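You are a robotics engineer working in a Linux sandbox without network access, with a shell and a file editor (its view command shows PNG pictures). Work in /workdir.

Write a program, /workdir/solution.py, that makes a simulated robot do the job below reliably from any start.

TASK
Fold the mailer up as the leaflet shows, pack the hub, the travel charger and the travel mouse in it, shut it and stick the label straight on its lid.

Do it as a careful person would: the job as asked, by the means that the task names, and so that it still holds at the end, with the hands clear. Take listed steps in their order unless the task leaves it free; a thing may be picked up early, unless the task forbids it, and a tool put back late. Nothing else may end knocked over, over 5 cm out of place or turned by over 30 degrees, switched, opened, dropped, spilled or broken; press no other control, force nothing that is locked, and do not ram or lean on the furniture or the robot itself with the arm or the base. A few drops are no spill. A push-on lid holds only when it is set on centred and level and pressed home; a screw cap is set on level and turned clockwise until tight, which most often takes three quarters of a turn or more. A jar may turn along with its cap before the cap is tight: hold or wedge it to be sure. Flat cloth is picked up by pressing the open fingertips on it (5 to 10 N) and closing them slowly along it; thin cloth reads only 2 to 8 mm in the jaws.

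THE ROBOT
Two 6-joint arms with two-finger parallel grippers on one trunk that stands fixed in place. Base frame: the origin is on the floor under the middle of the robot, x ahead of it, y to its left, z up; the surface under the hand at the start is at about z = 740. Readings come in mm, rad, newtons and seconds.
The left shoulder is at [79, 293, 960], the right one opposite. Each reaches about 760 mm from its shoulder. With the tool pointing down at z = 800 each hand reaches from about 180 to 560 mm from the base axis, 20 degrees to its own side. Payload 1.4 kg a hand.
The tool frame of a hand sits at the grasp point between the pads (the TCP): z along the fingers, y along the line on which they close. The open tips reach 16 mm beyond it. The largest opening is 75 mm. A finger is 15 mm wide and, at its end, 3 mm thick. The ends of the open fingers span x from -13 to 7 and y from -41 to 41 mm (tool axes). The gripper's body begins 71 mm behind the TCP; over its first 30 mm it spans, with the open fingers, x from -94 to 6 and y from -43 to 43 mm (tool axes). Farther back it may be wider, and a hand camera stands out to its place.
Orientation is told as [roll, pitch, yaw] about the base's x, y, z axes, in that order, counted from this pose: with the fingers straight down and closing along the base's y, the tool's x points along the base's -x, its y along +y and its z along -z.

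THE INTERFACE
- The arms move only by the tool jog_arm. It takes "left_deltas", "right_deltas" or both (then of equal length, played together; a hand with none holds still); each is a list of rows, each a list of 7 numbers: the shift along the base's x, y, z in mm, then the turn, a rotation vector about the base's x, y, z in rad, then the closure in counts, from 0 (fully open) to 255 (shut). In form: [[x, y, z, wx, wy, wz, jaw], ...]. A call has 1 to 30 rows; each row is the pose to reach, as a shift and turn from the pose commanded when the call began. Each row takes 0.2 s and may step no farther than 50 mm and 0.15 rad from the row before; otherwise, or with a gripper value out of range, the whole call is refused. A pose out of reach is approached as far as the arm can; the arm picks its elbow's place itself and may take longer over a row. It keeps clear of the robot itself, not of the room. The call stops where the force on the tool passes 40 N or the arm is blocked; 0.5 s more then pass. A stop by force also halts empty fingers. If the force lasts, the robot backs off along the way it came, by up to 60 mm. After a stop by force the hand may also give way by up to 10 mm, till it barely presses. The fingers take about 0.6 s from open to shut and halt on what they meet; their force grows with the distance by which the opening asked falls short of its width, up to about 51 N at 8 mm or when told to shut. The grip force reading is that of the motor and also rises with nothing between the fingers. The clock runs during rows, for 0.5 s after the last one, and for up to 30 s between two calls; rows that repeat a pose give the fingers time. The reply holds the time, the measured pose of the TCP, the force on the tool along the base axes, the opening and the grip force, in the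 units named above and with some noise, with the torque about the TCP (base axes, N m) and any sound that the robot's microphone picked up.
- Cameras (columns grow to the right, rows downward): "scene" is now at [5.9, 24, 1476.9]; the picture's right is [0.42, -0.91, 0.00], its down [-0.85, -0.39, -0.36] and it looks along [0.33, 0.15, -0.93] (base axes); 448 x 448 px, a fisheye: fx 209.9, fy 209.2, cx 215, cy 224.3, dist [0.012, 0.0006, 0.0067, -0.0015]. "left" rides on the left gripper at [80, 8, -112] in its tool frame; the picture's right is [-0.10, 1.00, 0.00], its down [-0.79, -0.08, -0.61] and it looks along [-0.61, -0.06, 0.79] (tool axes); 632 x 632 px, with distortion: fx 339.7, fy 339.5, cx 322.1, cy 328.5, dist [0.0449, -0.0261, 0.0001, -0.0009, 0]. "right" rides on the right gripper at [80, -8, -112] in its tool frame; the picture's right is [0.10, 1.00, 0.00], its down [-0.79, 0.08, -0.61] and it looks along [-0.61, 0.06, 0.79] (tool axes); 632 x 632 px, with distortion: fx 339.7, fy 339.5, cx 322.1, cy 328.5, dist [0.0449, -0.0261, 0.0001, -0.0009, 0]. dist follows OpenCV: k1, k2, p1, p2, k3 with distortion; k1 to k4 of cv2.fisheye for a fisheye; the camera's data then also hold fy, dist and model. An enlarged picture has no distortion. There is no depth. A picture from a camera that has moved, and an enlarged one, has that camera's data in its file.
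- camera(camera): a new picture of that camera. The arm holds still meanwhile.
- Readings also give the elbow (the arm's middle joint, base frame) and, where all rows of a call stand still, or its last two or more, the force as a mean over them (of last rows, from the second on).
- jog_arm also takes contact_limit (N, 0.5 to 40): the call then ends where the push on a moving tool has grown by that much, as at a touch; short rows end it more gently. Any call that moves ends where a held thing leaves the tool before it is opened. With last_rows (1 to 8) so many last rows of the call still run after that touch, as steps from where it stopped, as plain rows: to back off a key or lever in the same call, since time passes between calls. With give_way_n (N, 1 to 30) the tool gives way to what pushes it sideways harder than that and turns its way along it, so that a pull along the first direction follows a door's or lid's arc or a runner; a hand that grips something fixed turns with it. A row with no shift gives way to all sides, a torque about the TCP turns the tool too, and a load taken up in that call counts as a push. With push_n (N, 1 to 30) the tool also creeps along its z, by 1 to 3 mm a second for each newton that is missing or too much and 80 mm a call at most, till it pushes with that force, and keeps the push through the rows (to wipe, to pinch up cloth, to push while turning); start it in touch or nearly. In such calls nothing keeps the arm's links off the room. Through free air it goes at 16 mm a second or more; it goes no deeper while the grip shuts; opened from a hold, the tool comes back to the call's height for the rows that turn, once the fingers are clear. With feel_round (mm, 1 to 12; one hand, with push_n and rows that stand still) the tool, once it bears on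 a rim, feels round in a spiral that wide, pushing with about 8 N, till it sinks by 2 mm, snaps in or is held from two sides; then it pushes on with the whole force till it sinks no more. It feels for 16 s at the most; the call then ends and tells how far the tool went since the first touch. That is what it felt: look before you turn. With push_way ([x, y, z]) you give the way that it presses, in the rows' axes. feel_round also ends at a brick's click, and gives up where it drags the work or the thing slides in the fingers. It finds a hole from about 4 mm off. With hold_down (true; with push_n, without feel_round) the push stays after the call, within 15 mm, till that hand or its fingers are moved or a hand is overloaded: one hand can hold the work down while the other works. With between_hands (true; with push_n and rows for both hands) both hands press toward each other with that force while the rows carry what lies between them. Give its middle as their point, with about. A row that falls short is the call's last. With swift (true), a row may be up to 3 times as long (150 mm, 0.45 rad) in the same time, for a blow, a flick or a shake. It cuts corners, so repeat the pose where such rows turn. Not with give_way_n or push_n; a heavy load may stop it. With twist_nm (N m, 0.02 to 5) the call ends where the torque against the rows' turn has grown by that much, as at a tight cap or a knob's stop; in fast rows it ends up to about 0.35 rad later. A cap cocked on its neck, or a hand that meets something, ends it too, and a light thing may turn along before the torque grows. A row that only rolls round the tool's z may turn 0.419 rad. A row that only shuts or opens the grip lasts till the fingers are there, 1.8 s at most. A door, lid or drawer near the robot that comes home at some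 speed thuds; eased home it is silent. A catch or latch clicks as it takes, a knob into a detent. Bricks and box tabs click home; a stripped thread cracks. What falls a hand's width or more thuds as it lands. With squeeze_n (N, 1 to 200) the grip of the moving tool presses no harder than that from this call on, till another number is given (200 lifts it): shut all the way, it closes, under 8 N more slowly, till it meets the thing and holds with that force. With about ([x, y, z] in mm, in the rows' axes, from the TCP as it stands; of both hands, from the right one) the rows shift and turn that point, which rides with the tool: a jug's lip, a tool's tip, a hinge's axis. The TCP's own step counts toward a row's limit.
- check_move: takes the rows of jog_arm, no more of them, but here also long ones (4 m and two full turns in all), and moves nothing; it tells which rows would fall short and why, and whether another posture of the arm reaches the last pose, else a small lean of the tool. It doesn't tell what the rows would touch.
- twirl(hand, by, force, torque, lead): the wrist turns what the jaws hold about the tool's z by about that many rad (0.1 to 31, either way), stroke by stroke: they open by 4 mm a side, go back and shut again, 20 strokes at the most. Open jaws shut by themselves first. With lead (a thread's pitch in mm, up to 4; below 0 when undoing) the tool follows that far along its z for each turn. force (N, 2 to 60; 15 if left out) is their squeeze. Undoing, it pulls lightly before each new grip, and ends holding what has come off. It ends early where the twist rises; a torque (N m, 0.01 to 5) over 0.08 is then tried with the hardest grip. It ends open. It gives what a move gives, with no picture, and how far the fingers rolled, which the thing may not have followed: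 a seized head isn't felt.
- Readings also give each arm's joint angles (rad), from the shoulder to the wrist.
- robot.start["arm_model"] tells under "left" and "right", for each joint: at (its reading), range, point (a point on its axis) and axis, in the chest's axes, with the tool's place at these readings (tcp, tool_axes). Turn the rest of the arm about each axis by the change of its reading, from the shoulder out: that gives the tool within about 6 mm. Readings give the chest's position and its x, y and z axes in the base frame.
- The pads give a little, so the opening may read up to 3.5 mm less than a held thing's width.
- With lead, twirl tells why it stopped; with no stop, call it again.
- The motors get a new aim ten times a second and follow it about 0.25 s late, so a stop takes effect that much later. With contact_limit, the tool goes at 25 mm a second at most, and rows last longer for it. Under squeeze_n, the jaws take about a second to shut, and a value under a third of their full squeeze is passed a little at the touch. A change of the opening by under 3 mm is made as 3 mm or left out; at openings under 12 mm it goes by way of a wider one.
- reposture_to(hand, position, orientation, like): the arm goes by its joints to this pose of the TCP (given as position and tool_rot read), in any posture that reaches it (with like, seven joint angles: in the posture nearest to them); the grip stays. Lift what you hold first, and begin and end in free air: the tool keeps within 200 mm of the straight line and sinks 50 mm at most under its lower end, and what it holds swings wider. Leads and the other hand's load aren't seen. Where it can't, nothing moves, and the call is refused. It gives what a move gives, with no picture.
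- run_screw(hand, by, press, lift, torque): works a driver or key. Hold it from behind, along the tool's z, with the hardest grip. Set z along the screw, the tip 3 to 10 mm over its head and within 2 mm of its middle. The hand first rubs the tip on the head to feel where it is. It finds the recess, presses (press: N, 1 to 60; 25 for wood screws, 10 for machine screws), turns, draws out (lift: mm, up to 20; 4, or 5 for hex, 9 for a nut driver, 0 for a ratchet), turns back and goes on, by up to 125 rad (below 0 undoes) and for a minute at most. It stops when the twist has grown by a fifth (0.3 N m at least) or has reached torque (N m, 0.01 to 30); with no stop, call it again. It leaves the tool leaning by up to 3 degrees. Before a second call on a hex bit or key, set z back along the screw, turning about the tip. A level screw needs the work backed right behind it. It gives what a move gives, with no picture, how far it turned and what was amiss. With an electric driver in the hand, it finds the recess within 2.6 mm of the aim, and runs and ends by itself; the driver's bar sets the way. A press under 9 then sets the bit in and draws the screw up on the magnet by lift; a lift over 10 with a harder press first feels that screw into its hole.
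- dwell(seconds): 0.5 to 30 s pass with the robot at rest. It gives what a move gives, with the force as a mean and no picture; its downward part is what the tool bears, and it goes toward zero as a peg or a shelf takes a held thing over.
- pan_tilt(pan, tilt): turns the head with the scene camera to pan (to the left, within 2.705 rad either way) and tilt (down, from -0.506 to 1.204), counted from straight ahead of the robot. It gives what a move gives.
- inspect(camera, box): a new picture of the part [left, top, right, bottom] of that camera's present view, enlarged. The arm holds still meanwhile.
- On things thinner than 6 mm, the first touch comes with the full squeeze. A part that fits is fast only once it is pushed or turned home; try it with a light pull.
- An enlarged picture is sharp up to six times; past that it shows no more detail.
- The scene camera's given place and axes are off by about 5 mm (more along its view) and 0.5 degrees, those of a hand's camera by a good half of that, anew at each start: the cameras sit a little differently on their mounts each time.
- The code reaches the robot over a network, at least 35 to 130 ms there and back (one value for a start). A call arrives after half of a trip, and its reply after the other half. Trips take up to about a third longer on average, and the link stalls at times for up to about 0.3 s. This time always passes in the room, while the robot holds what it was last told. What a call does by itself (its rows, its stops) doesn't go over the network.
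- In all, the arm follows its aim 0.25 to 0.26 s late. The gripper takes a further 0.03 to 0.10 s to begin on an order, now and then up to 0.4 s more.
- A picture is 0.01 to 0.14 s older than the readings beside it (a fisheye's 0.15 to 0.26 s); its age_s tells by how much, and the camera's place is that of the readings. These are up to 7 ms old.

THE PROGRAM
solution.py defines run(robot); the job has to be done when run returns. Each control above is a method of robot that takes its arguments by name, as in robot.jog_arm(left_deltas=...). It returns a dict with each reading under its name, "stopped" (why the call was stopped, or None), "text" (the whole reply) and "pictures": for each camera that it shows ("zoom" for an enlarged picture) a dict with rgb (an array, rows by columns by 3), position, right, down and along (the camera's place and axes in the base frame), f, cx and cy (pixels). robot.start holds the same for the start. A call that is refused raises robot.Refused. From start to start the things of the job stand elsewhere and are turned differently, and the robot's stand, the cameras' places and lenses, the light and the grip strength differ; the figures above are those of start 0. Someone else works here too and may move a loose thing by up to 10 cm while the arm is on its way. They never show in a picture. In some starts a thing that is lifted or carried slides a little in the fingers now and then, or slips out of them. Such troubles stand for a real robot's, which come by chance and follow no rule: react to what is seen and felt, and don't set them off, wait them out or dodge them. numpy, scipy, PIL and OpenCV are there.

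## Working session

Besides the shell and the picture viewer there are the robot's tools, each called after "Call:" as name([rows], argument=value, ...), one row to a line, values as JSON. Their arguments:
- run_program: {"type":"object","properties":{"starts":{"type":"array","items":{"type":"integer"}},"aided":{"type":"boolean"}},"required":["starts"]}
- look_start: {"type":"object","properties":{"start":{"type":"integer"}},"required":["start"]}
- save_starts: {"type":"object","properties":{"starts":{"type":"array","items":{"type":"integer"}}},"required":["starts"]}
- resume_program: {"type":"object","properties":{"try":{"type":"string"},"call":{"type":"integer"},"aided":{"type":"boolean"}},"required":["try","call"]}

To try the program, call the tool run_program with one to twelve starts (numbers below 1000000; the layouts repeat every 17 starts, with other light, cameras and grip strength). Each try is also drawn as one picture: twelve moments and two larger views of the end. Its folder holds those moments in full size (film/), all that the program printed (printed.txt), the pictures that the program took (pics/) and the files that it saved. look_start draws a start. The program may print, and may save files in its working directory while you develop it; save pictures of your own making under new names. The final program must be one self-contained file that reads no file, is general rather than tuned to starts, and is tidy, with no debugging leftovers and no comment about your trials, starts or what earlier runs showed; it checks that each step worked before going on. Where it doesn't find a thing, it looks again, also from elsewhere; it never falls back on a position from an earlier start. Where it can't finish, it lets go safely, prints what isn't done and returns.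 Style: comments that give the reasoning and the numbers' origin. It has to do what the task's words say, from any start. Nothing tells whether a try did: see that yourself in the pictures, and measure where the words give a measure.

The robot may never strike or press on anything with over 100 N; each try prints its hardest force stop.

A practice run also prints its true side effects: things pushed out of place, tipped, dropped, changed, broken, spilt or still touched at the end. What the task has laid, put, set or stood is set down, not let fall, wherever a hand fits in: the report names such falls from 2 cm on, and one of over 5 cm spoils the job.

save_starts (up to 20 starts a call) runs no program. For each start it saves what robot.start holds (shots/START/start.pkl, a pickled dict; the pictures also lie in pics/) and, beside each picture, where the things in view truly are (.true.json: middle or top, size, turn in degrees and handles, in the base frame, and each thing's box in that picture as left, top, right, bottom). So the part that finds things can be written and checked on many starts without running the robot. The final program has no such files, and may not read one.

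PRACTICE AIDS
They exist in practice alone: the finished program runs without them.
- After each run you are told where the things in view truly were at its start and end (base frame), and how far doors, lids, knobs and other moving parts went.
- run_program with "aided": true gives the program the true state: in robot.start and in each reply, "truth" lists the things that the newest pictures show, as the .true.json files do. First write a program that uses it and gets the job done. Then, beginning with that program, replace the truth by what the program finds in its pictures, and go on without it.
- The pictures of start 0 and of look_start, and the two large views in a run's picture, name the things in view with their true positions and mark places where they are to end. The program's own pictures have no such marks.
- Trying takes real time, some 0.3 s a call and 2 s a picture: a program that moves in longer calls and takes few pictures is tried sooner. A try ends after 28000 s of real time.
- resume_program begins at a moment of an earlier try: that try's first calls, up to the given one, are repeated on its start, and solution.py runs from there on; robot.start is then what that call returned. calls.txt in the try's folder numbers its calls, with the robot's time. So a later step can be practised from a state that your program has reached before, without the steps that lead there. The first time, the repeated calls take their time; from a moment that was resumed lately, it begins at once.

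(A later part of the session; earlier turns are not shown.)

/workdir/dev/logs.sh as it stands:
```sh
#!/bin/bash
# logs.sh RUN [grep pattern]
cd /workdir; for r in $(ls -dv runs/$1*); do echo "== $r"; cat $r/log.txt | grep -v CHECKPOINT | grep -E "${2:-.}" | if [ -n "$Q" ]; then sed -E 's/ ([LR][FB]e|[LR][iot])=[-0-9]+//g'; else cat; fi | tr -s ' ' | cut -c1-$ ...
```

```bash
cd /workdir; Q=1 W=250 dev/logs.sh 090 "trouble|EXC|of reach|--- 12|force on|stuck"
```

```text
== runs/090_start55
--- 12 the label [455] t=835.6
[488] trouble the label isn't on the lid: box 357,-1,741 h0 B=91 F=89 Lw=92 lid=88 tuck=92 | l off [-0.8 -1.6 0.1] F [2 1 0] g75.0 | r off [ 0.8 -0.9 1.9] F [0 0 0] g0.0
[531] trouble the label isn't where it was: box 357,-1,741 h0 B~91 F~89 Lw=92 | l off [-1.3 -0.9 0.1] F [0 0 0] g75.0 | r off [-1.3 3. 0.4] F [-1 0 1] g74.8
EXC Stuck("the label isn't where it was") [('sol', 5), ('har', 146), ('e_m', 110), ('h_l', 123), ('h_l', 106), ('h_l', 32), ('e_m', 184)]
== runs/090_start56
 # 351 right hand out of reach, approached as far as the arm can: row 12 (row 12: the arm would meet the other arm; short by 11.0 mm and 0.0 rad)
[426] trouble the side wall's tabs didn't click: box 353,-101,743 h-5 TILT 1 B=86 F~76 Rw=22 lid=5 | l off [ 3.7 2.4 -2.5] F [2 2 8] g2.3 | r off [ 0.9 1.6 -2.3] F [ 2 2 -1] g43.5
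[440] trouble the left hand can't reach [408. -27. 782.]: box 349,-110,742 h-5 B=82 F=76 lid=6 | l off [-1.2 0.6 -2.4] F [2 0 0] g2.3 | r off [ 1.2 1.2 -1.2] F [ 0 0 -1] g74.5
EXC Stuck("the left hand can't reach [415. -38. 782.]") [('sol', 5), ('har', 146), ('e_m', 110), ('i_j', 74), ('f_f', 310), ('f_f', 200), ('c_a', 235), ('c_a', 146)]
== runs/090_start59
 # 209 right hand out of reach, approached as far as the arm can: row 12 (row 12: the arm would meet the other arm; short by 11.0 mm and 0.0 rad)
 # 212 right hand out of reach, approached as far as the arm can: row 6 (row 6: the arm would meet the other arm; short by 10.0 mm and 0.07 rad)
 # 213 right hand out of reach, approached as far as the arm can: row 1 (row 1: the arm would meet the other arm; short by 11.0 mm and 0.07 rad)
 # 214 right hand out of reach, approached as far as the arm can: row 1 (row 1: the arm would meet the other arm; short by 11.0 mm and 0.07 rad)
 # 215 right hand out of reach, approached as far as the arm can: row 1 (row 1: the arm would meet the other arm; short by 11.0 mm and 0.07 rad)
 # 216 right hand out of reach, approached as far as the arm can: row 1 (row 1: the arm would meet the other arm; short by 10.0 mm and 0.07 rad)
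 # 217 right hand out of reach, approached as far as the arm can: row 1 (row 1: the arm would meet the other arm; short by 11.0 mm and 0.07 rad)
 # 218 right hand out of reach, approached as far as the arm can: row 1 (row 1: the arm would meet the other arm; short by 11.0 mm and 0.07 rad)
 # 219 right hand out of reach, approached as far as the arm can: row 1 (row 1: the arm would meet the other arm; short by 11.0 mm and 0.07 rad)
 # 220 right hand out of reach, approached as far as the arm can: row 1 (row 1: the arm would meet the other arm; short by 10.0 mm and 0.07 rad)
 # 221 right hand out of reach, approached as far as the arm can: row 1 (row 1: the arm would meet the other arm; short by 11.0 mm and 0.07 rad)
 # 222 right hand out of reach, approached as far as the arm can: row 1 (row 1: the arm would meet the other arm; short by 10.0 mm and 0.07 rad)
 # 223 right hand out of reach, approached as far as the arm can: row 1 (row 1: the arm would meet the other arm; short by 11.0 mm and 0.07 rad)
 # 224 right hand out of reach, approached as far as the arm can: row 1 (row 1: the arm would meet the other arm; short by 11.0 mm and 0.07 rad)
 # 225 right hand out of reach, approached as far as the arm can: row 1 (row 1: the arm would meet the other arm; short by 11.0 mm and 0.07 rad)
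 # 226 right hand out of reach, approached as far as the arm can: row 1 (row 1: the arm would meet the other arm; short by 11.0 mm and 0.07 rad)
 # 227 right hand out of reach, approached as far as the arm can: row 1 (row 1: the arm would meet the other arm; short by 10.0 mm and 0.07 rad)
 # 228 right hand out of reach, approached as far as the arm can: row 1 (row 1: the arm would meet the other arm; short by 11.0 mm and 0.07 rad)
 # 229 right hand out of reach, approached as far as the arm can: row 1 (row 1: the arm would meet the other arm; short by 10.0 mm and 0.07 rad)
 # 230 right hand out of reach, approached as far as the arm can: row 1 (row 1: the arm would meet the other arm; short by 11.0 mm and 0.07 rad)
 # 231 right hand out of reach, approached as far as the arm can: row 1 (row 1: the arm would meet the other arm; short by 10.0 mm and 0.07 rad)
[234] trouble a move ended early (out of reach): box 370,-4,773 h-5 TILT 34 B=34 F=45 | l off [0.5 0.7 0.2] F [ 2 1 24] g0.0 | r off [-0.3 0.3 0.1] F [-2 -3 2] g2.6
 # 263 right hand out of reach, approached as far as the arm can: row 12 (row 12: the arm would meet the other arm; short by 4.0 mm and 0.0 rad)
--- 12 the label [520] t=993.7
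[536] trouble the label is out of reach: box 358,-6,741 h-5 B~91 F=89 Lw=94 lid=88 tuck=92 | l off [0.2 1.3 1.7] F [-1 0 1] g74.6 | r off [ 0.4 0.5 -2.5] F [ 0 0 -1] g74.9
[557] trouble the label is out of reach: box 358,-6,741 h-5 B~91 F=89 Lw=94 lid=88 tuck=92 | l off [0.6 0.4 2.3] F [0 1 1] g74.6 | r off [ 0.3 -0.1 -2.2] F [ 0 0 -1] g74.9
EXC Stuck('the label is out of reach') [('sol', 5), ('har', 146), ('e_m', 110), ('h_l', 121), ('e_m', 184)]
== runs/090_start60
--- 12 the label [493] t=865.7
 # 530 left hand out of reach, approached as far as the arm can: row 4 (row 4: the arm would meet the other arm; short by 10.0 mm and 0.105 rad)
 # 532 left hand out of reach, approached as far as the arm can: row 2 (row 2: the arm would meet the other arm; short by 9.0 mm and 0.087 rad)
 # 534 left hand out of reach, approached as far as the arm can: row 2 (row 2: the arm would meet the other arm; short by 9.0 mm and 0.105 rad)
 # 536 left hand out of reach, approached as far as the arm can: row 1 (row 1: the arm would meet the other arm; short by 7.0 mm and 0.07 rad)
 # 538 left hand out of reach, approached as far as the arm can: row 2 (row 2: the arm would meet the other arm; short by 4.0 mm and 0.035 rad)
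 # 540 left hand out of reach, approached as far as the arm can: row 1 (row 1: the arm would meet the other arm; short by 12.0 mm and 0.122 rad)
 # 542 left hand out of reach, approached as far as the arm can: row 1 (row 1: the arm would meet the other arm; short by 9.0 mm and 0.105 rad)
 # 544 left hand out of reach, approached as far as the arm can: row 2 (row 2: the arm would meet the other arm; short by 7.0 mm and 0.07 rad)
 # 546 left hand out of reach, approached as far as the arm can: row 1 (row 1: the arm would meet the other arm; short by 4.0 mm and 0.052 rad)
 # 548 left hand out of reach, approached as far as the arm can: row 1 (row 1: the arm would meet the other arm; short by 11.0 mm and 0.122 rad)
 # 549 left hand out of reach, approached as far as the arm can: row 1 (row 1: the arm would meet the other arm; short by 10.0 mm and 0.105 rad)
 # 551 left hand out of reach, approached as far as the arm can: row 2 (row 2: the arm would meet the other arm; short by 7.0 mm and 0.07 rad)
 # 553 left hand out of reach, approached as far as the arm can: row 1 (row 1: the arm would meet the other arm; short by 7.0 mm and 0.07 rad)
 # 555 left hand out of reach, approached as far as the arm can: row 1 (row 1: the arm would meet the other arm; short by 7.0 mm and 0.07 rad)
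 # 557 left hand out of reach, approached as far as the arm can: row 1 (row 1: the arm would meet the other arm; short by 5.0 mm and 0.052 rad)
 # 559 left hand out of reach, approached as far as the arm can: row 1 (row 1: the arm would meet the other arm; short by 11.0 mm and 0.105 rad)
 # 561 left hand out of reach, approached as far as the arm can: row 1 (row 1: the arm would meet the other arm; short by 8.0 mm and 0.07 rad)
 # 563 left hand out of reach, approached as far as the arm can: row 9 (row 9: the arm would meet the other arm; short by 4.0 mm and 0.0 rad)
 # 564 left hand out of reach, approached as far as the arm can: row 1 (row 1: the arm would meet the other arm; short by 24.0 mm and 0.035 rad)
 # 565 left hand out of reach, approached as far as the arm can: row 1 (row 1: the arm would meet the other arm; short by 24.0 mm and 0.052 rad)
[568] trouble a move ended early (out of reach): box 351,-126,741 h-54 B=91 F=89 Lw=92 lid=88 tuck=92 | l off [0.4 0.4 0.3] F [-1 12 9] g0.0 | r off [-0.2 0.4 0.2] F [ 0 -11 -6] g0.3
 # 573 left hand out of reach, approached as far as the arm can: row 1 (row 1: the arm would meet the other arm; short by 8.0 mm and 0.017 rad)
 # 576 left hand out of reach, approached as far as the arm can: row 1 (row 1: the arm would meet the other arm; short by 24.0 mm and 0.052 rad)
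 # 576 right hand out of reach, approached as far as the arm can: row 1 (row 1: the arm would meet the other arm; short by 10.0 mm and 0.035 rad)
 # 579 left hand out of reach, approached as far as the arm can: row 1 (row 1: the arm would meet the other arm; short by 16.0 mm and 0.035 rad)
 # 579 right hand out of reach, approached as far as the arm can: row 1 (row 1: the arm would meet the other arm; short by 14.0 mm and 0.052 rad)
 # 582 right hand out of reach, approached as far as the arm can: row 1 (row 1: the arm would meet the other arm; short by 28.0 mm and 0.087 rad)
[586] trouble a move ended early (out of reach): box 348,-125,741 h-54 B=91 F=89 Lw=92 Rw=89 lid=86 tuck=93 | l off [-0.2 -0.7 -0.1] F [ 3 -1 -1] g75.0 | r off [-0.2 0.4 -0. ] F [0 0 0] g75.0
EXC Stuck("the left hand can't reach [ 351. -128. 808.]") [('sol', 5), ('har', 146), ('e_m', 110), ('h_l', 124), ('h_l', 101), ('f_f', 44), ('c_a', 235), ('c_a', 146)]
== runs/090_start61
--- 12 the label [453] t=832.2
[504] stuck: box 337,-10,741 h-2 F~89 Lw=91 Rw=90
== runs/090_start63
 # 199 left hand out of reach, approached as far as the arm can: row 1 (row 1: the arm would meet the robot's body; short by 4.0 mm and 0.0 rad)
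 # 201 left hand out of reach, approached as far as the arm can: row 2 (row 2: the arm would meet the robot's body; short by 13.0 mm and 0.035 rad)
 # 203 left hand out of reach, approached as far as the arm can: row 2 (row 2: the arm would meet the robot's body; short by 25.0 mm and 0.087 rad)
 # 205 left hand out of reach, approached as far as the arm can: row 4 (row 4: the arm would meet the robot's body; short by 6.0 mm and 0.0 rad)
 # 207 left hand out of reach, approached as far as the arm can: row 1 (row 1: the arm would meet the robot's body; short by 12.0 mm and 0.017 rad)
 # 209 left hand out of reach, approached as far as the arm can: row 1 (row 1: the arm would meet the robot's body; short by 20.0 mm and 0.035 rad)
 # 211 left hand out of reach, approached as far as the arm can: row 1 (row 1: the arm would meet the robot's body; short by 26.0 mm and 0.052 rad)
 # 213 left hand out of reach, approached as far as the arm can: row 2 (row 2: the arm would meet the robot's body; short by 7.0 mm and 0.0 rad)
 # 215 left hand out of reach, approached as far as the arm can: row 1 (row 1: the arm would meet the robot's body; short by 12.0 mm and 0.017 rad)
 # 228 left hand out of reach, approached as far as the arm can: row 1 (row 1: the arm would meet the robot's body; short by 3.0 mm and 0.0 rad)
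 # 230 left hand out of reach, approached as far as the arm can: row 1 (row 1: the arm would meet the robot's body; short by 10.0 mm and 0.035 rad)
 # 232 left hand out of reach, approached as far as the arm can: row 2 (row 2: the arm would meet the robot's body; short by 18.0 mm and 0.07 rad)
 # 234 left hand out of reach, approached as far as the arm can: row 2 (row 2: the arm would meet the robot's body; short by 24.0 mm and 0.087 rad)
 # 236 left hand out of reach, approached as far as the arm can: row 1 (row 1: the arm would meet the robot's body; short by 12.0 mm and 0.052 rad)
 # 248 left hand out of reach, approached as far as the arm can: row 1 (row 1: the arm would meet the robot's body; short by 5.0 mm and 0.0 rad)
 # 250 left hand out of reach, approached as far as the arm can: row 2 (row 2: the arm would meet the robot's body; short by 12.0 mm and 0.052 rad)
 # 252 left hand out of reach, approached as far as the arm can: row 2 (row 2: the arm would meet the robot's body; short by 22.0 mm and 0.087 rad)
 # 254 left hand out of reach, approached as far as the arm can: row 1 (row 1: the arm would meet the robot's body; short by 3.0 mm and 0.017 rad)
 # 256 left hand out of reach, approached as far as the arm can: row 1 (row 1: the arm would meet the robot's body; short by 6.0 mm and 0.017 rad)
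 # 258 left hand out of reach, approached as far as the arm can: row 1 (row 1: the arm would meet the robot's body; short by 6.0 mm and 0.017 rad)
 # 260 left hand out of reach, approached as far as the arm can: row 1 (row 1: the arm would meet the robot's body; short by 6.0 mm and 0.035 rad)
 # 262 left hand out of reach, approached as far as the arm can: row 1 (row 1: the arm would meet the robot's body; short by 25.0 mm and 0.105 rad)
 # 276 left hand out of reach, approached as far as the arm can: row 1 (row 1: the arm would meet the robot's body; short by 4.0 mm and 0.0 rad)
 # 278 left hand out of reach, approached as far as the arm can: row 1 (row 1: the arm would meet the robot's body; short by 13.0 mm and 0.052 rad)
 # 280 left hand out of reach, approached as far as the arm can: row 2 (row 2: the arm would meet the robot's body; short by 18.0 mm and 0.07 rad)
 # 282 left hand out of reach, approached as far as the arm can: row 1 (row 1: the arm would meet the robot's body; short by 6.0 mm and 0.017 rad)
 # 309 left hand out of reach, approached as far as the arm can: row 1 (row 1: the arm would meet the robot's body; short by 5.0 mm and 0.0 rad)
 # 311 left hand out of reach, approached as far as the arm can: row 2 (row 2: the arm would meet the robot's body; short by 12.0 mm and 0.052 rad)
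 # 313 left hand out of reach, approached as far as the arm can: row 1 (row 1: the arm would meet the robot's body; short by 14.0 mm and 0.052 rad)
 # 315 left hand out of reach, approached as far as the arm can: row 1 (row 1: the arm would meet the robot's body; short by 12.0 mm and 0.052 rad)
 # 317 left hand out of reach, approached as far as the arm can: row 1 (row 1: the arm would meet the robot's body; short by 3.0 mm and 0.017 rad)
 # 328 left hand out of reach, approached as far as the arm can: row 1 (row 1: the arm would meet the robot's body; short by 6.0 mm and 0.0 rad)
 # 330 left hand out of reach, approached as far as the arm can: row 2 (row 2: the arm would meet the robot's body; short by 16.0 mm and 0.052 rad)
 # 332 left hand out of reach, approached as far as the arm can: row 2 (row 2: the arm would meet the robot's body; short by 24.0 mm and 0.087 rad)
 # 334 left hand out of reach, approached as far as the arm can: row 1 (row 1: the arm would meet the robot's body; short by 5.0 mm and 0.017 rad)
 # 336 left hand out of reach, approached as far as the arm can: row 1 (row 1: the arm would meet the robot's body; short by 8.0 mm and 0.035 rad)
 # 338 left hand out of reach, approached as far as the arm can: row 1 (row 1: the arm would meet the robot's body; short by 8.0 mm and 0.035 rad)
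 # 340 left hand out of reach, approached as far as the arm can: row 1 (row 1: the arm would meet the robot's body; short by 9.0 mm and 0.035 rad)
< truncated lines 112-191 >
...y; short by 4.0 mm and 0.017 rad)
 # 658 left hand out of reach, approached as far as the arm can: row 2 (row 2: the arm would meet the robot's body; short by 4.0 mm and 0.0 rad)
 # 660 left hand out of reach, approached as far as the arm can: row 2 (row 2: the arm would meet the robot's body; short by 17.0 mm and 0.052 rad)
 # 662 left hand out of reach, approached as far as the arm can: row 1 (row 1: the arm would meet the robot's body; short by 28.0 mm and 0.087 rad)
 # 666 left hand out of reach, approached as far as the arm can: row 1 (row 1: the arm would meet the robot's body; short by 4.0 mm and 0.0 rad)
 # 678 left hand out of reach, approached as far as the arm can: row 3 (row 3: the arm would meet the robot's body; short by 4.0 mm and 0.0 rad)
 # 680 left hand out of reach, approached as far as the arm can: row 2 (row 2: the arm would meet the robot's body; short by 14.0 mm and 0.052 rad)
 # 682 left hand out of reach, approached as far as the arm can: row 2 (row 2: the arm would meet the robot's body; short by 24.0 mm and 0.087 rad)
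 # 684 left hand out of reach, approached as far as the arm can: row 1 (row 1: the arm would meet the robot's body; short by 4.0 mm and 0.017 rad)
 # 686 left hand out of reach, approached as far as the arm can: row 1 (row 1: the arm would meet the robot's body; short by 7.0 mm and 0.035 rad)
 # 688 left hand out of reach, approached as far as the arm can: row 1 (row 1: the arm would meet the robot's body; short by 7.0 mm and 0.035 rad)
 # 690 left hand out of reach, approached as far as the arm can: row 1 (row 1: the arm would meet the robot's body; short by 11.0 mm and 0.052 rad)
 # 692 left hand out of reach, approached as far as the arm can: row 1 (row 1: the arm would meet the robot's body; short by 10.0 mm and 0.035 rad)
 # 694 left hand out of reach, approached as far as the arm can: row 1 (row 1: the arm would meet the robot's body; short by 10.0 mm and 0.035 rad)
 # 696 left hand out of reach, approached as far as the arm can: row 1 (row 1: the arm would meet the robot's body; short by 11.0 mm and 0.052 rad)
 # 698 left hand out of reach, approached as far as the arm can: row 1 (row 1: the arm would meet the robot's body; short by 12.0 mm and 0.052 rad)
 # 700 left hand out of reach, approached as far as the arm can: row 1 (row 1: the arm would meet the robot's body; short by 11.0 mm and 0.052 rad)
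 # 702 left hand out of reach, approached as far as the arm can: row 1 (row 1: the arm would meet the robot's body; short by 15.0 mm and 0.052 rad)
 # 704 left hand out of reach, approached as far as the arm can: row 1 (row 1: the arm would meet the robot's body; short by 13.0 mm and 0.052 rad)
 # 706 left hand out of reach, approached as far as the arm can: row 1 (row 1: the arm would meet the robot's body; short by 12.0 mm and 0.052 rad)
 # 708 left hand out of reach, approached as far as the arm can: row 1 (row 1: the arm would meet the robot's body; short by 11.0 mm and 0.052 rad)
 # 710 left hand out of reach, approached as far as the arm can: row 1 (row 1: the arm would meet the robot's body; short by 13.0 mm and 0.052 rad)
 # 712 left hand out of reach, approached as far as the arm can: row 1 (row 1: the arm would meet the robot's body; short by 13.0 mm and 0.052 rad)
 # 714 left hand out of reach, approached as far as the arm can: row 1 (row 1: the arm would meet the robot's body; short by 13.0 mm and 0.052 rad)
 # 716 left hand out of reach, approached as far as the arm can: row 1 (row 1: the arm would meet the robot's body; short by 14.0 mm and 0.052 rad)
 # 718 left hand out of reach, approached as far as the arm can: row 1 (row 1: the arm would meet the robot's body; short by 14.0 mm and 0.052 rad)
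 # 720 left hand out of reach, approached as far as the arm can: row 1 (row 1: the arm would meet the robot's body; short by 15.0 mm and 0.07 rad)
 # 735 left hand out of reach, approached as far as the arm can: row 1 (row 1: the arm would meet the robot's body; short by 8.0 mm and 0.0 rad)
 # 737 left hand out of reach, approached as far as the arm can: row 1 (row 1: the arm would meet the robot's body; short by 16.0 mm and 0.052 rad)
 # 739 left hand out of reach, approached as far as the arm can: row 1 (row 1: the arm would meet the robot's body; short by 4.0 mm and 0.017 rad)
 # 741 left hand out of reach, approached as far as the arm can: row 1 (row 1: the arm would meet the robot's body; short by 5.0 mm and 0.017 rad)
 # 743 left hand out of reach, approached as far as the arm can: row 1 (row 1: the arm would meet the robot's body; short by 6.0 mm and 0.017 rad)
 # 745 left hand out of reach, approached as far as the arm can: row 1 (row 1: the arm would meet the robot's body; short by 8.0 mm and 0.035 rad)
 # 747 left hand out of reach, approached as far as the arm can: row 1 (row 1: the arm would meet the robot's body; short by 8.0 mm and 0.035 rad)
 # 749 left hand out of reach, approached as far as the arm can: row 1 (row 1: the arm would meet the robot's body; short by 27.0 mm and 0.122 rad)
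EXC Stuck("the blank doesn't slide to its place") [('sol', 5), ('har', 146), ('e_m', 110), ('i_j', 47), ('e_m', 259)]
== runs/090_start64
--- 12 the label [496] t=903.7
 # 525 right hand out of reach, approached as far as the arm can: row 5 (row 5: the arm would meet the other arm; short by 7.0 mm and 0.017 rad)
 # 527 right hand out of reach, approached as far as the arm can: row 1 (row 1: the arm would meet the other arm; short by 7.0 mm and 0.017 rad)
 # 529 right hand out of reach, approached as far as the arm can: row 1 (row 1: the arm would meet the other arm; short by 13.0 mm and 0.017 rad)
 # 533 right hand out of reach, approached as far as the arm can: row 9 (row 9: the arm would meet the other arm; short by 5.0 mm and 0.035 rad)
 # 535 right hand out of reach, approached as far as the arm can: row 1 (row 1: the arm would meet the other arm; short by 10.0 mm and 0.07 rad)
 # 537 right hand out of reach, approached as far as the arm can: row 1 (row 1: the arm would meet the other arm; short by 11.0 mm and 0.07 rad)
 # 540 right hand out of reach, approached as far as the arm can: row 1 (row 1: the arm would meet the other arm; short by 6.0 mm and 0.07 rad)
 # 542 right hand out of reach, approached as far as the arm can: row 1 (row 1: the arm would meet the other arm; short by 6.0 mm and 0.087 rad)
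 # 544 right hand out of reach, approached as far as the arm can: row 1 (row 1: the arm would meet the other arm; short by 8.0 mm and 0.087 rad)
 # 546 right hand out of reach, approached as far as the arm can: row 1 (row 1: the arm would meet the other arm; short by 13.0 mm and 0.105 rad)
 # 547 right hand out of reach, approached as far as the arm can: row 1 (row 1: the arm would meet the other arm; short by 6.0 mm and 0.035 rad)
[572] stuck: box 349,-156,741 h-33 B=91 F=89 Rw=91 lid=88 tuck=92
== runs/090_start65
--- 12 the label [503] t=906.8
 # 533 right hand out of reach, approached as far as the arm can: row 12 (row 12: the arm would meet the other arm; short by 5.0 mm and 0.052 rad)
 # 535 right hand out of reach, approached as far as the arm can: row 1 (row 1: the arm would meet the other arm; short by 8.0 mm and 0.087 rad)
 # 537 right hand out of reach, approached as far as the arm can: row 1 (row 1: the arm would meet the other arm; short by 12.0 mm and 0.122 rad)
 # 539 right hand out of reach, approached as far as the arm can: row 1 (row 1: the arm would meet the other arm; short by 7.0 mm and 0.07 rad)
 # 541 right hand out of reach, approached as far as the arm can: row 1 (row 1: the arm would meet the other arm; short by 7.0 mm and 0.07 rad)
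 # 543 right hand out of reach, approached as far as the arm can: row 1 (row 1: the arm would meet the other arm; short by 7.0 mm and 0.07 rad)
 # 545 right hand out of reach, approached as far as the arm can: row 1 (row 1: the arm would meet the other arm; short by 7.0 mm and 0.07 rad)
 # 547 right hand out of reach, approached as far as the arm can: row 1 (row 1: the arm would meet the other arm; short by 7.0 mm and 0.07 rad)
 # 549 right hand out of reach, approached as far as the arm can: row 1 (row 1: the arm would meet the other arm; short by 6.0 mm and 0.07 rad)
 # 551 right hand out of reach, approached as far as the arm can: row 1 (row 1: the arm would meet the other arm; short by 7.0 mm and 0.07 rad)
 # 553 right hand out of reach, approached as far as the arm can: row 1 (row 1: the arm would meet the other arm; short by 7.0 mm and 0.07 rad)
 # 555 right hand out of reach, approached as far as the arm can: row 1 (row 1: the arm would meet the other arm; short by 7.0 mm and 0.07 rad)
 # 557 right hand out of reach, approached as far as the arm can: row 1 (row 1: the arm would meet the other arm; short by 7.0 mm and 0.07 rad)
 # 559 right hand out of reach, approached as far as the arm can: row 1 (row 1: the arm would meet the other arm; short by 7.0 mm and 0.07 rad)
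 # 561 right hand out of reach, approached as far as the arm can: row 1 (row 1: the arm would meet the other arm; short by 7.0 mm and 0.07 rad)
 # 563 right hand out of reach, approached as far as the arm can: row 1 (row 1: the arm would meet the other arm; short by 7.0 mm and 0.07 rad)
 # 565 right hand out of reach, approached as far as the arm can: row 1 (row 1: the arm would meet the other arm; short by 7.0 mm and 0.07 rad)
 # 567 right hand out of reach, approached as far as the arm can: row 1 (row 1: the arm would meet the other arm; short by 7.0 mm and 0.07 rad)
 # 569 right hand out of reach, approached as far as the arm can: row 1 (row 1: the arm would meet the other arm; short by 7.0 mm and 0.07 rad)
 # 571 right hand out of reach, approached as far as the arm can: row 1 (row 1: the arm would meet the other arm; short by 7.0 mm and 0.07 rad)
[575] trouble a move ended early (out of reach): box 363,-26,741 h1 B=91 F=89 Lw=92 lid=88 tuck=92 | l off [0.3 0.5 0.1] F [0 0 1] g75.0 | r off [-0.4 0.5 0.2] F [0 0 0] g0.2
 # 577 left hand out of reach, approached as far as the arm can: row 2 (row 2: the arm would meet the other arm; short by 17.0 mm and 0.0 rad)
 # 579 left hand out of reach, approached as far as the arm can: row 1 (row 1: the arm would meet the other arm; short by 36.0 mm and 0.0 rad)
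[607] stuck: box 334,4,741 h4 B~91 F=89 Lw=92 lid=88 tuck=92
[612] trouble the label isn't straight on the lid: box 334,4,741 h4 B~91 F=89 Lw=92 lid=88 tuck=92 | l off [-0.7 -0.7 0.2] F [-2 -2 0] g0.0 | r off [ 2.5 -0.5 0.2] F [1 0 1] g75.0
[638] stuck: box 334,4,741 h4 B~91 F=89 Lw=92 lid=88 tuck=92
EXC Stuck("the label isn't straight on the lid") [('sol', 5), ('har', 146), ('e_m', 110), ('h_l', 127), ('e_m', 184)]
== runs/090_start66
--- 12 the label [529] t=941.2
[583] stuck: box 354,-11,741 h0 F~89 Lw=92 Rw=91
[590] trouble the label isn't straight on the lid: box 354,-11,741 h0 F~89 Lw=92 Rw=91 | l off [-2.5 -0.4 -1.3] F [-3 0 0] g0.0 | r off [ 1.8 -0.1 -1.1] F [-2 1 0] g8.7
[617] stuck: box 353,-7,741 h0 B~91 F=89 Lw=92 lid=88 tuck=92
[622] trouble the label isn't straight on the lid: box 353,-7,741 h0 B~91 F=89 Lw=92 lid=88 tuck=92 | l off [-0.8 -1.6 -1.8] F [ 1 0 -2] g0.0 | r off [ 4.2 0.2 -1.3] F [-1 2 -2] g75.1
[648] stuck: box 353,-7,741 h0 B~91 F=89 Lw=92 lid=88 tuck=92
EXC Stuck("the label isn't straight on the lid") [('sol', 5), ('har', 146), ('e_m', 110), ('h_l', 127), ('e_m', 184)]
== runs/090_start67
--- 12 the label [463] t=854.0
 # 502 right hand out of reach, approached as far as the arm can: row 7 (row 7: the arm would meet the robot's body; short by 11.0 mm and 0.0 rad)
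 # 503 right hand out of reach, approached as far as the arm can: row 1 (row 1: the arm would meet the robot's body; short by 8.0 mm and 0.07 rad)
 # 504 right hand out of reach, approached as far as the arm can: row 1 (row 1: the arm would meet the robot's body; short by 12.0 mm and 0.14 rad)
 # 505 right hand out of reach, approached as far as the arm can: row 1 (row 1: the arm would meet the robot's body; short by 9.0 mm and 0.105 rad)
 # 506 right hand out of reach, approached as far as the arm can: row 1 (row 1: the arm would meet the robot's body; short by 8.0 mm and 0.105 rad)
 # 507 right hand out of reach, approached as far as the arm can: row 1 (row 1: the arm would meet the robot's body; short by 8.0 mm and 0.105 rad)
 # 508 right hand out of reach, approached as far as the arm can: row 1 (row 1: the arm would meet the robot's body; short by 8.0 mm and 0.105 rad)
 # 509 right hand out of reach, approached as far as the arm can: row 1 (row 1: the arm would meet the robot's body; short by 8.0 mm and 0.105 rad)
 # 510 right hand out of reach, approached as far as the arm can: row 1 (row 1: the arm would meet the robot's body; short by 8.0 mm and 0.105 rad)
 # 511 right hand out of reach, approached as far as the arm can: row 1 (row 1: the arm would meet the robot's body; short by 7.0 mm and 0.105 rad)
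 # 512 right hand out of reach, approached as far as the arm can: row 1 (row 1: the arm would meet the robot's body; short by 8.0 mm and 0.105 rad)
 # 513 right hand out of reach, approached as far as the arm can: row 1 (row 1: the arm would meet the robot's body; short by 8.0 mm and 0.105 rad)
 # 514 right hand out of reach, approached as far as the arm can: row 1 (row 1: the arm would meet the robot's body; short by 8.0 mm and 0.105 rad)
 # 515 right hand out of reach, approached as far as the arm can: row 1 (row 1: the arm would meet the robot's body; short by 8.0 mm and 0.105 rad)
 # 516 right hand out of reach, approached as far as the arm can: row 1 (row 1: the arm would meet the robot's body; short by 8.0 mm and 0.105 rad)
 # 517 right hand out of reach, approached as far as the arm can: row 1 (row 1: the arm would meet the robot's body; short by 7.0 mm and 0.105 rad)
 # 518 right hand out of reach, approached as far as the arm can: row 1 (row 1: the arm would meet the robot's body; short by 8.0 mm and 0.105 rad)
 # 519 right hand out of reach, approached as far as the arm can: row 1 (row 1: the arm would meet the robot's body; short by 8.0 mm and 0.105 rad)
 # 520 right hand out of reach, approached as far as the arm can: row 1 (row 1: the arm would meet the robot's body; short by 8.0 mm and 0.105 rad)
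 # 521 right hand out of reach, approached as far as the arm can: row 1 (row 1: the arm would meet the robot's body; short by 9.0 mm and 0.105 rad)
[524] trouble a move ended early (out of reach): box 478,-497,135 h169 TILT 165 | l off [0.5 0.4 0.3] F [-1 0 1] g0.0 | r off [0.1 0.2 0. ] F [ 0 1 -1] g8.7
[541] trouble the mailer isn't to be seen as it should be: box 478,-497,135 h169 TILT 165 | l off [-3.5 -2.1 -2.6] F [1 1 1] g75.0 | r off [-3.5 -0. -2.1] F [ 0 0 -1] g75.0
EXC Stuck("the mailer isn't to be seen as it should be") [('sol', 5), ('har', 146), ('e_m', 110), ('h_l', 113), ('e_b', 214)]
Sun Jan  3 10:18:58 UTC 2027
```

```bash
cd /workdir && wc -l src/*.py dev/harness.py && cat src/h_label.py
```

```text
   156 src/a_base.py
    76 src/b_card.py
   267 src/c_arm.py
   129 src/d_blank.py
   186 src/d_sight.py
   214 src/e_bench.py
   259 src/e_move.py
   185 src/e_pack.py
   337 src/f_fold.py
   126 src/g_shut.py
   127 src/h_label.py
    94 src/i_job.py
   147 dev/harness.py
  2303 total


# ---------------------------------------------------------------- the label
# Its frame lies under its middle, with x from its free lip toward the feeder's back.

LIP = -15.0                         # from here forward the label stands out from the feeder
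LABEL_Y = -21.0                     # the leaflet draws it this far right of the lid's middle
LID_Z = 57.5
# Ways to hold the lip: the corner (the fingers' slanting edges point away from the label), the turn of
# the hand within the plane of its pads, and the lean of that plane from upright. Plainest first.
LABEL_GRIPS = sorted(((corner, skew, lean) for corner in SIDES for skew in range(-30, 46, 15) for lean in (55, 50, 45)),
                     key=lambda grip: 10 * (grip[0] != LEFT) + abs(grip[1]) + 4 * (55 - grip[2]))
PRESSING = mirrored(LEFT, 70, 35, 105)      # axes of the hand that presses it on


def pinch(grip, x, y, z, roll=0.0, opening=0.0):
    """The pose, in the label's frame, of a hand whose lower fingertip is at a place; y counts toward its corner."""
    corner, skew, lean = grip
    return pose(np.array([x, corner * y, z]) + opening / 2 * np.array([cos(lean), 0, sin(lean)]),
                about([1, 0, 0], corner * roll) @ about([0, -1, 0], lean) @ hand(90 * corner, skew, 90))


class Labeller(Shutter):
    def peel(self, grip):
        """Lift the lip's corner with the lower finger, pinch it, and peel the label off from that corner."""
        arm, lean = self.arms[RIGHT], grip[2]

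        def at(*step):
            return on_table(*self.things["label"]) @ pinch(grip, *step)
        self.travel({arm: (at(-70, 41, 125, 0, 26), FULL_OPENING)})
        self.move(arm, [at(-65, 41, 100, 0, 26)] * 2)
        self.expect(self.sight(arm, "label") < 20, "the label isn't where it was")
        self.move(arm, [at(-65, 41, 100, 0, 26), at(-62, 41, 66, 0, 26)], 100, opening=26)
        self.settle(arm)
        self.move(arm, [at(-38, 41, 66, 0, 26), at(-33, 41, 77, 0, 20), at(-28, 41, 83, 0, 6)], 40, opening=[26, 20, 6])
        x, z = LIP - 15 * sin(lean), 75 + 15 * cos(lean)
        self.move(arm, [at(x, 41, z)] * 2, opening=0, squeeze_n=7)
        trace(self, "pinched", arm)
        self.move(arm, [at(x + ahead, y, z + up, roll) for up, ahead, y, roll in [
            (8, 2, 41, 5), (18, 5, 38, 10), (30, 8, 32, 14), (42, 10, 24, 17), (56, 12, 15, 20), (75, 12, 5, 20),
            (100, 10, 0, 10)]], 40)
        trace(self, "peeled", arm)

    def label_on_lid(self):
        """The label's place in the mailer's frame, and the share of it that is seen there."""
        picture = self.look(carry(self.box, grid([-90, 90], [-130, 130], LID_Z)).reshape(-1, 3))
        sheet = grid(np.arange(-44.5, 45), np.arange(-50, 51), LID_Z).reshape(-1, 3)

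        def seen(image, x):
            points = np.c_[placed(x * [1, 1, 0.5] + [0, LABEL_Y, 0], sheet), sheet[:, 2]]
            return np.nan_to_num(picture.sample(image, carry(self.box, points)), nan=-1)
        # In blue the label is lighter than the table by 0.45 and than the card by 1. Its print is closed over.
        blue = cv2.morphologyEx(picture.logs()[..., 2], cv2.MORPH_CLOSE, np.ones((15, 15)))
        white = np.clip((blue - np.percentile(seen(blue, np.zeros(3)), 80) + 0.3) / 0.1, -1, 1).astype(np.float32)
        x = climb(lambda x: seen(white, x).sum(), np.eye(3))
        share = np.mean((seen(white, x) > 0) & (seen(brownness(picture, self.ground), x) <= 0))
        trace(self, "label", picture, x * [1, 1, 0.5], share)
        return x * [1, 1, 0.5] + [0, LABEL_Y, 0], share

    def lay(self, grip):
        """Set the hanging label's far edge on the lid, lower it like a flap, and shift it till it lies straight."""
        arm, lean, goal = self.arms[RIGHT], grip[2], np.array([0, LABEL_Y, 0])

        def at(slope, roll=0.0, above=0.0):
            return self.box @ pose(goal + (LID_Z + above) * UP) @ pinch(
                grip, 45.5 - 60.7 * cos(slope) - 15 * sin(lean), 41, 60.7 * sin(slope) + 15 * cos(lean), roll)
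        self.survey()
        self.move(arm, [at(49, -6, 50), at(49, -6, 15)], 120)
        self.settle(arm)
        self.move(arm, [at(45, -5), at(30, -2), at(7)], 30)
        self.straighten(arm, goal)
        trace(self, "laid", arm)

    def straighten(self, arm, goal):
        """Peeling turns the label in the jaws. It doesn't stick before it is pressed, so it can still be shifted."""
        for _ in range(5):
            place, seen = self.label_on_lid()
            self.expect(seen > 0.5, "the label isn't on the lid")
            if np.all(abs(place - goal) < [2.5, 4, 1.1]):
                return
            fix = pose(goal) @ invert(pose(place * [1, 1, 0], about(UP, place[2])))
            self.move(arm, [self.box @ fix @ invert(self.box) @ arm.aim] * 2, 30)

    def pin(self):
        """Hold the label down with the other hand while the fingers are drawn out from under its corner."""
        arm, pinner = self.arms[RIGHT], self.arms[LEFT]
        self.stroke(pinner, [(place, PRESSING) for place in ((30, 120, 130), (25, LABEL_Y, 90), (22, LABEL_Y, 68))], 150)
        self.settle(pinner)
        self.stroke(pinner, [((22, LABEL_Y, LID_Z), PRESSING)], 30, -3 * UP)
        self.move(arm, [arm.aim, arm.aim @ pose([0, 0, -30])], 40, opening=9, squeeze_n=200)
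        trace(self, "out", arm, pinner)
        self.move(arm, [pose(10 * UP - 180 * self.box[:3, 1]) @ arm.aim, self.beside(arm)], 150)
        self.unhold(pinner)

    def press_on(self):
        """Dab the label on all over, from its middle out; a wiping finger would drag it."""
        arm = self.arms[LEFT]
        for x, ys in ((0, (0, -20, -41, 20, 41)), (30, range(41, -42, -20)), (-28, range(-41, 42, 20))):
            for y in ys:
                dab = [((x, LABEL_Y + y, LID_Z + z), PRESSING) for z in (22 if x < 0 else 10, 0, 0, 10)]
                self.stroke(arm, dab, 100, np.outer([0, 0, -5, 0], UP))
        self.let_go(arm, 0, (0, 50, 30))
        trace(self, "stuck")

    def fetch_label(self, grip):
        self.peel(grip)
        self.lay(grip)
        self.pin()

    def stick_label(self):
        """Step 8 of the leaflet."""
        self.park(*self.arms.values())
        self.survey()
        fetched = self.label_on_lid()[1] > 0.5
        if not fetched:
            self.seek("label")
        self.stand_by(self.arms[LEFT])
        if not fetched:
            grips = (grip for grip in LABEL_GRIPS if self.rehearse(lambda job: job.fetch_label(grip), self.place)[0] < 90)
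            grip = next(grips, None)
            self.expect(grip, "the label is out of reach")
            trace(self, "note", grip)
            self.fetch_label(grip)
        self.press_on()
        self.survey()
        place, seen = self.label_on_lid()
        self.expect(seen > 0.7 and abs(place[2]) < 4, "the label isn't straight on the lid")
```

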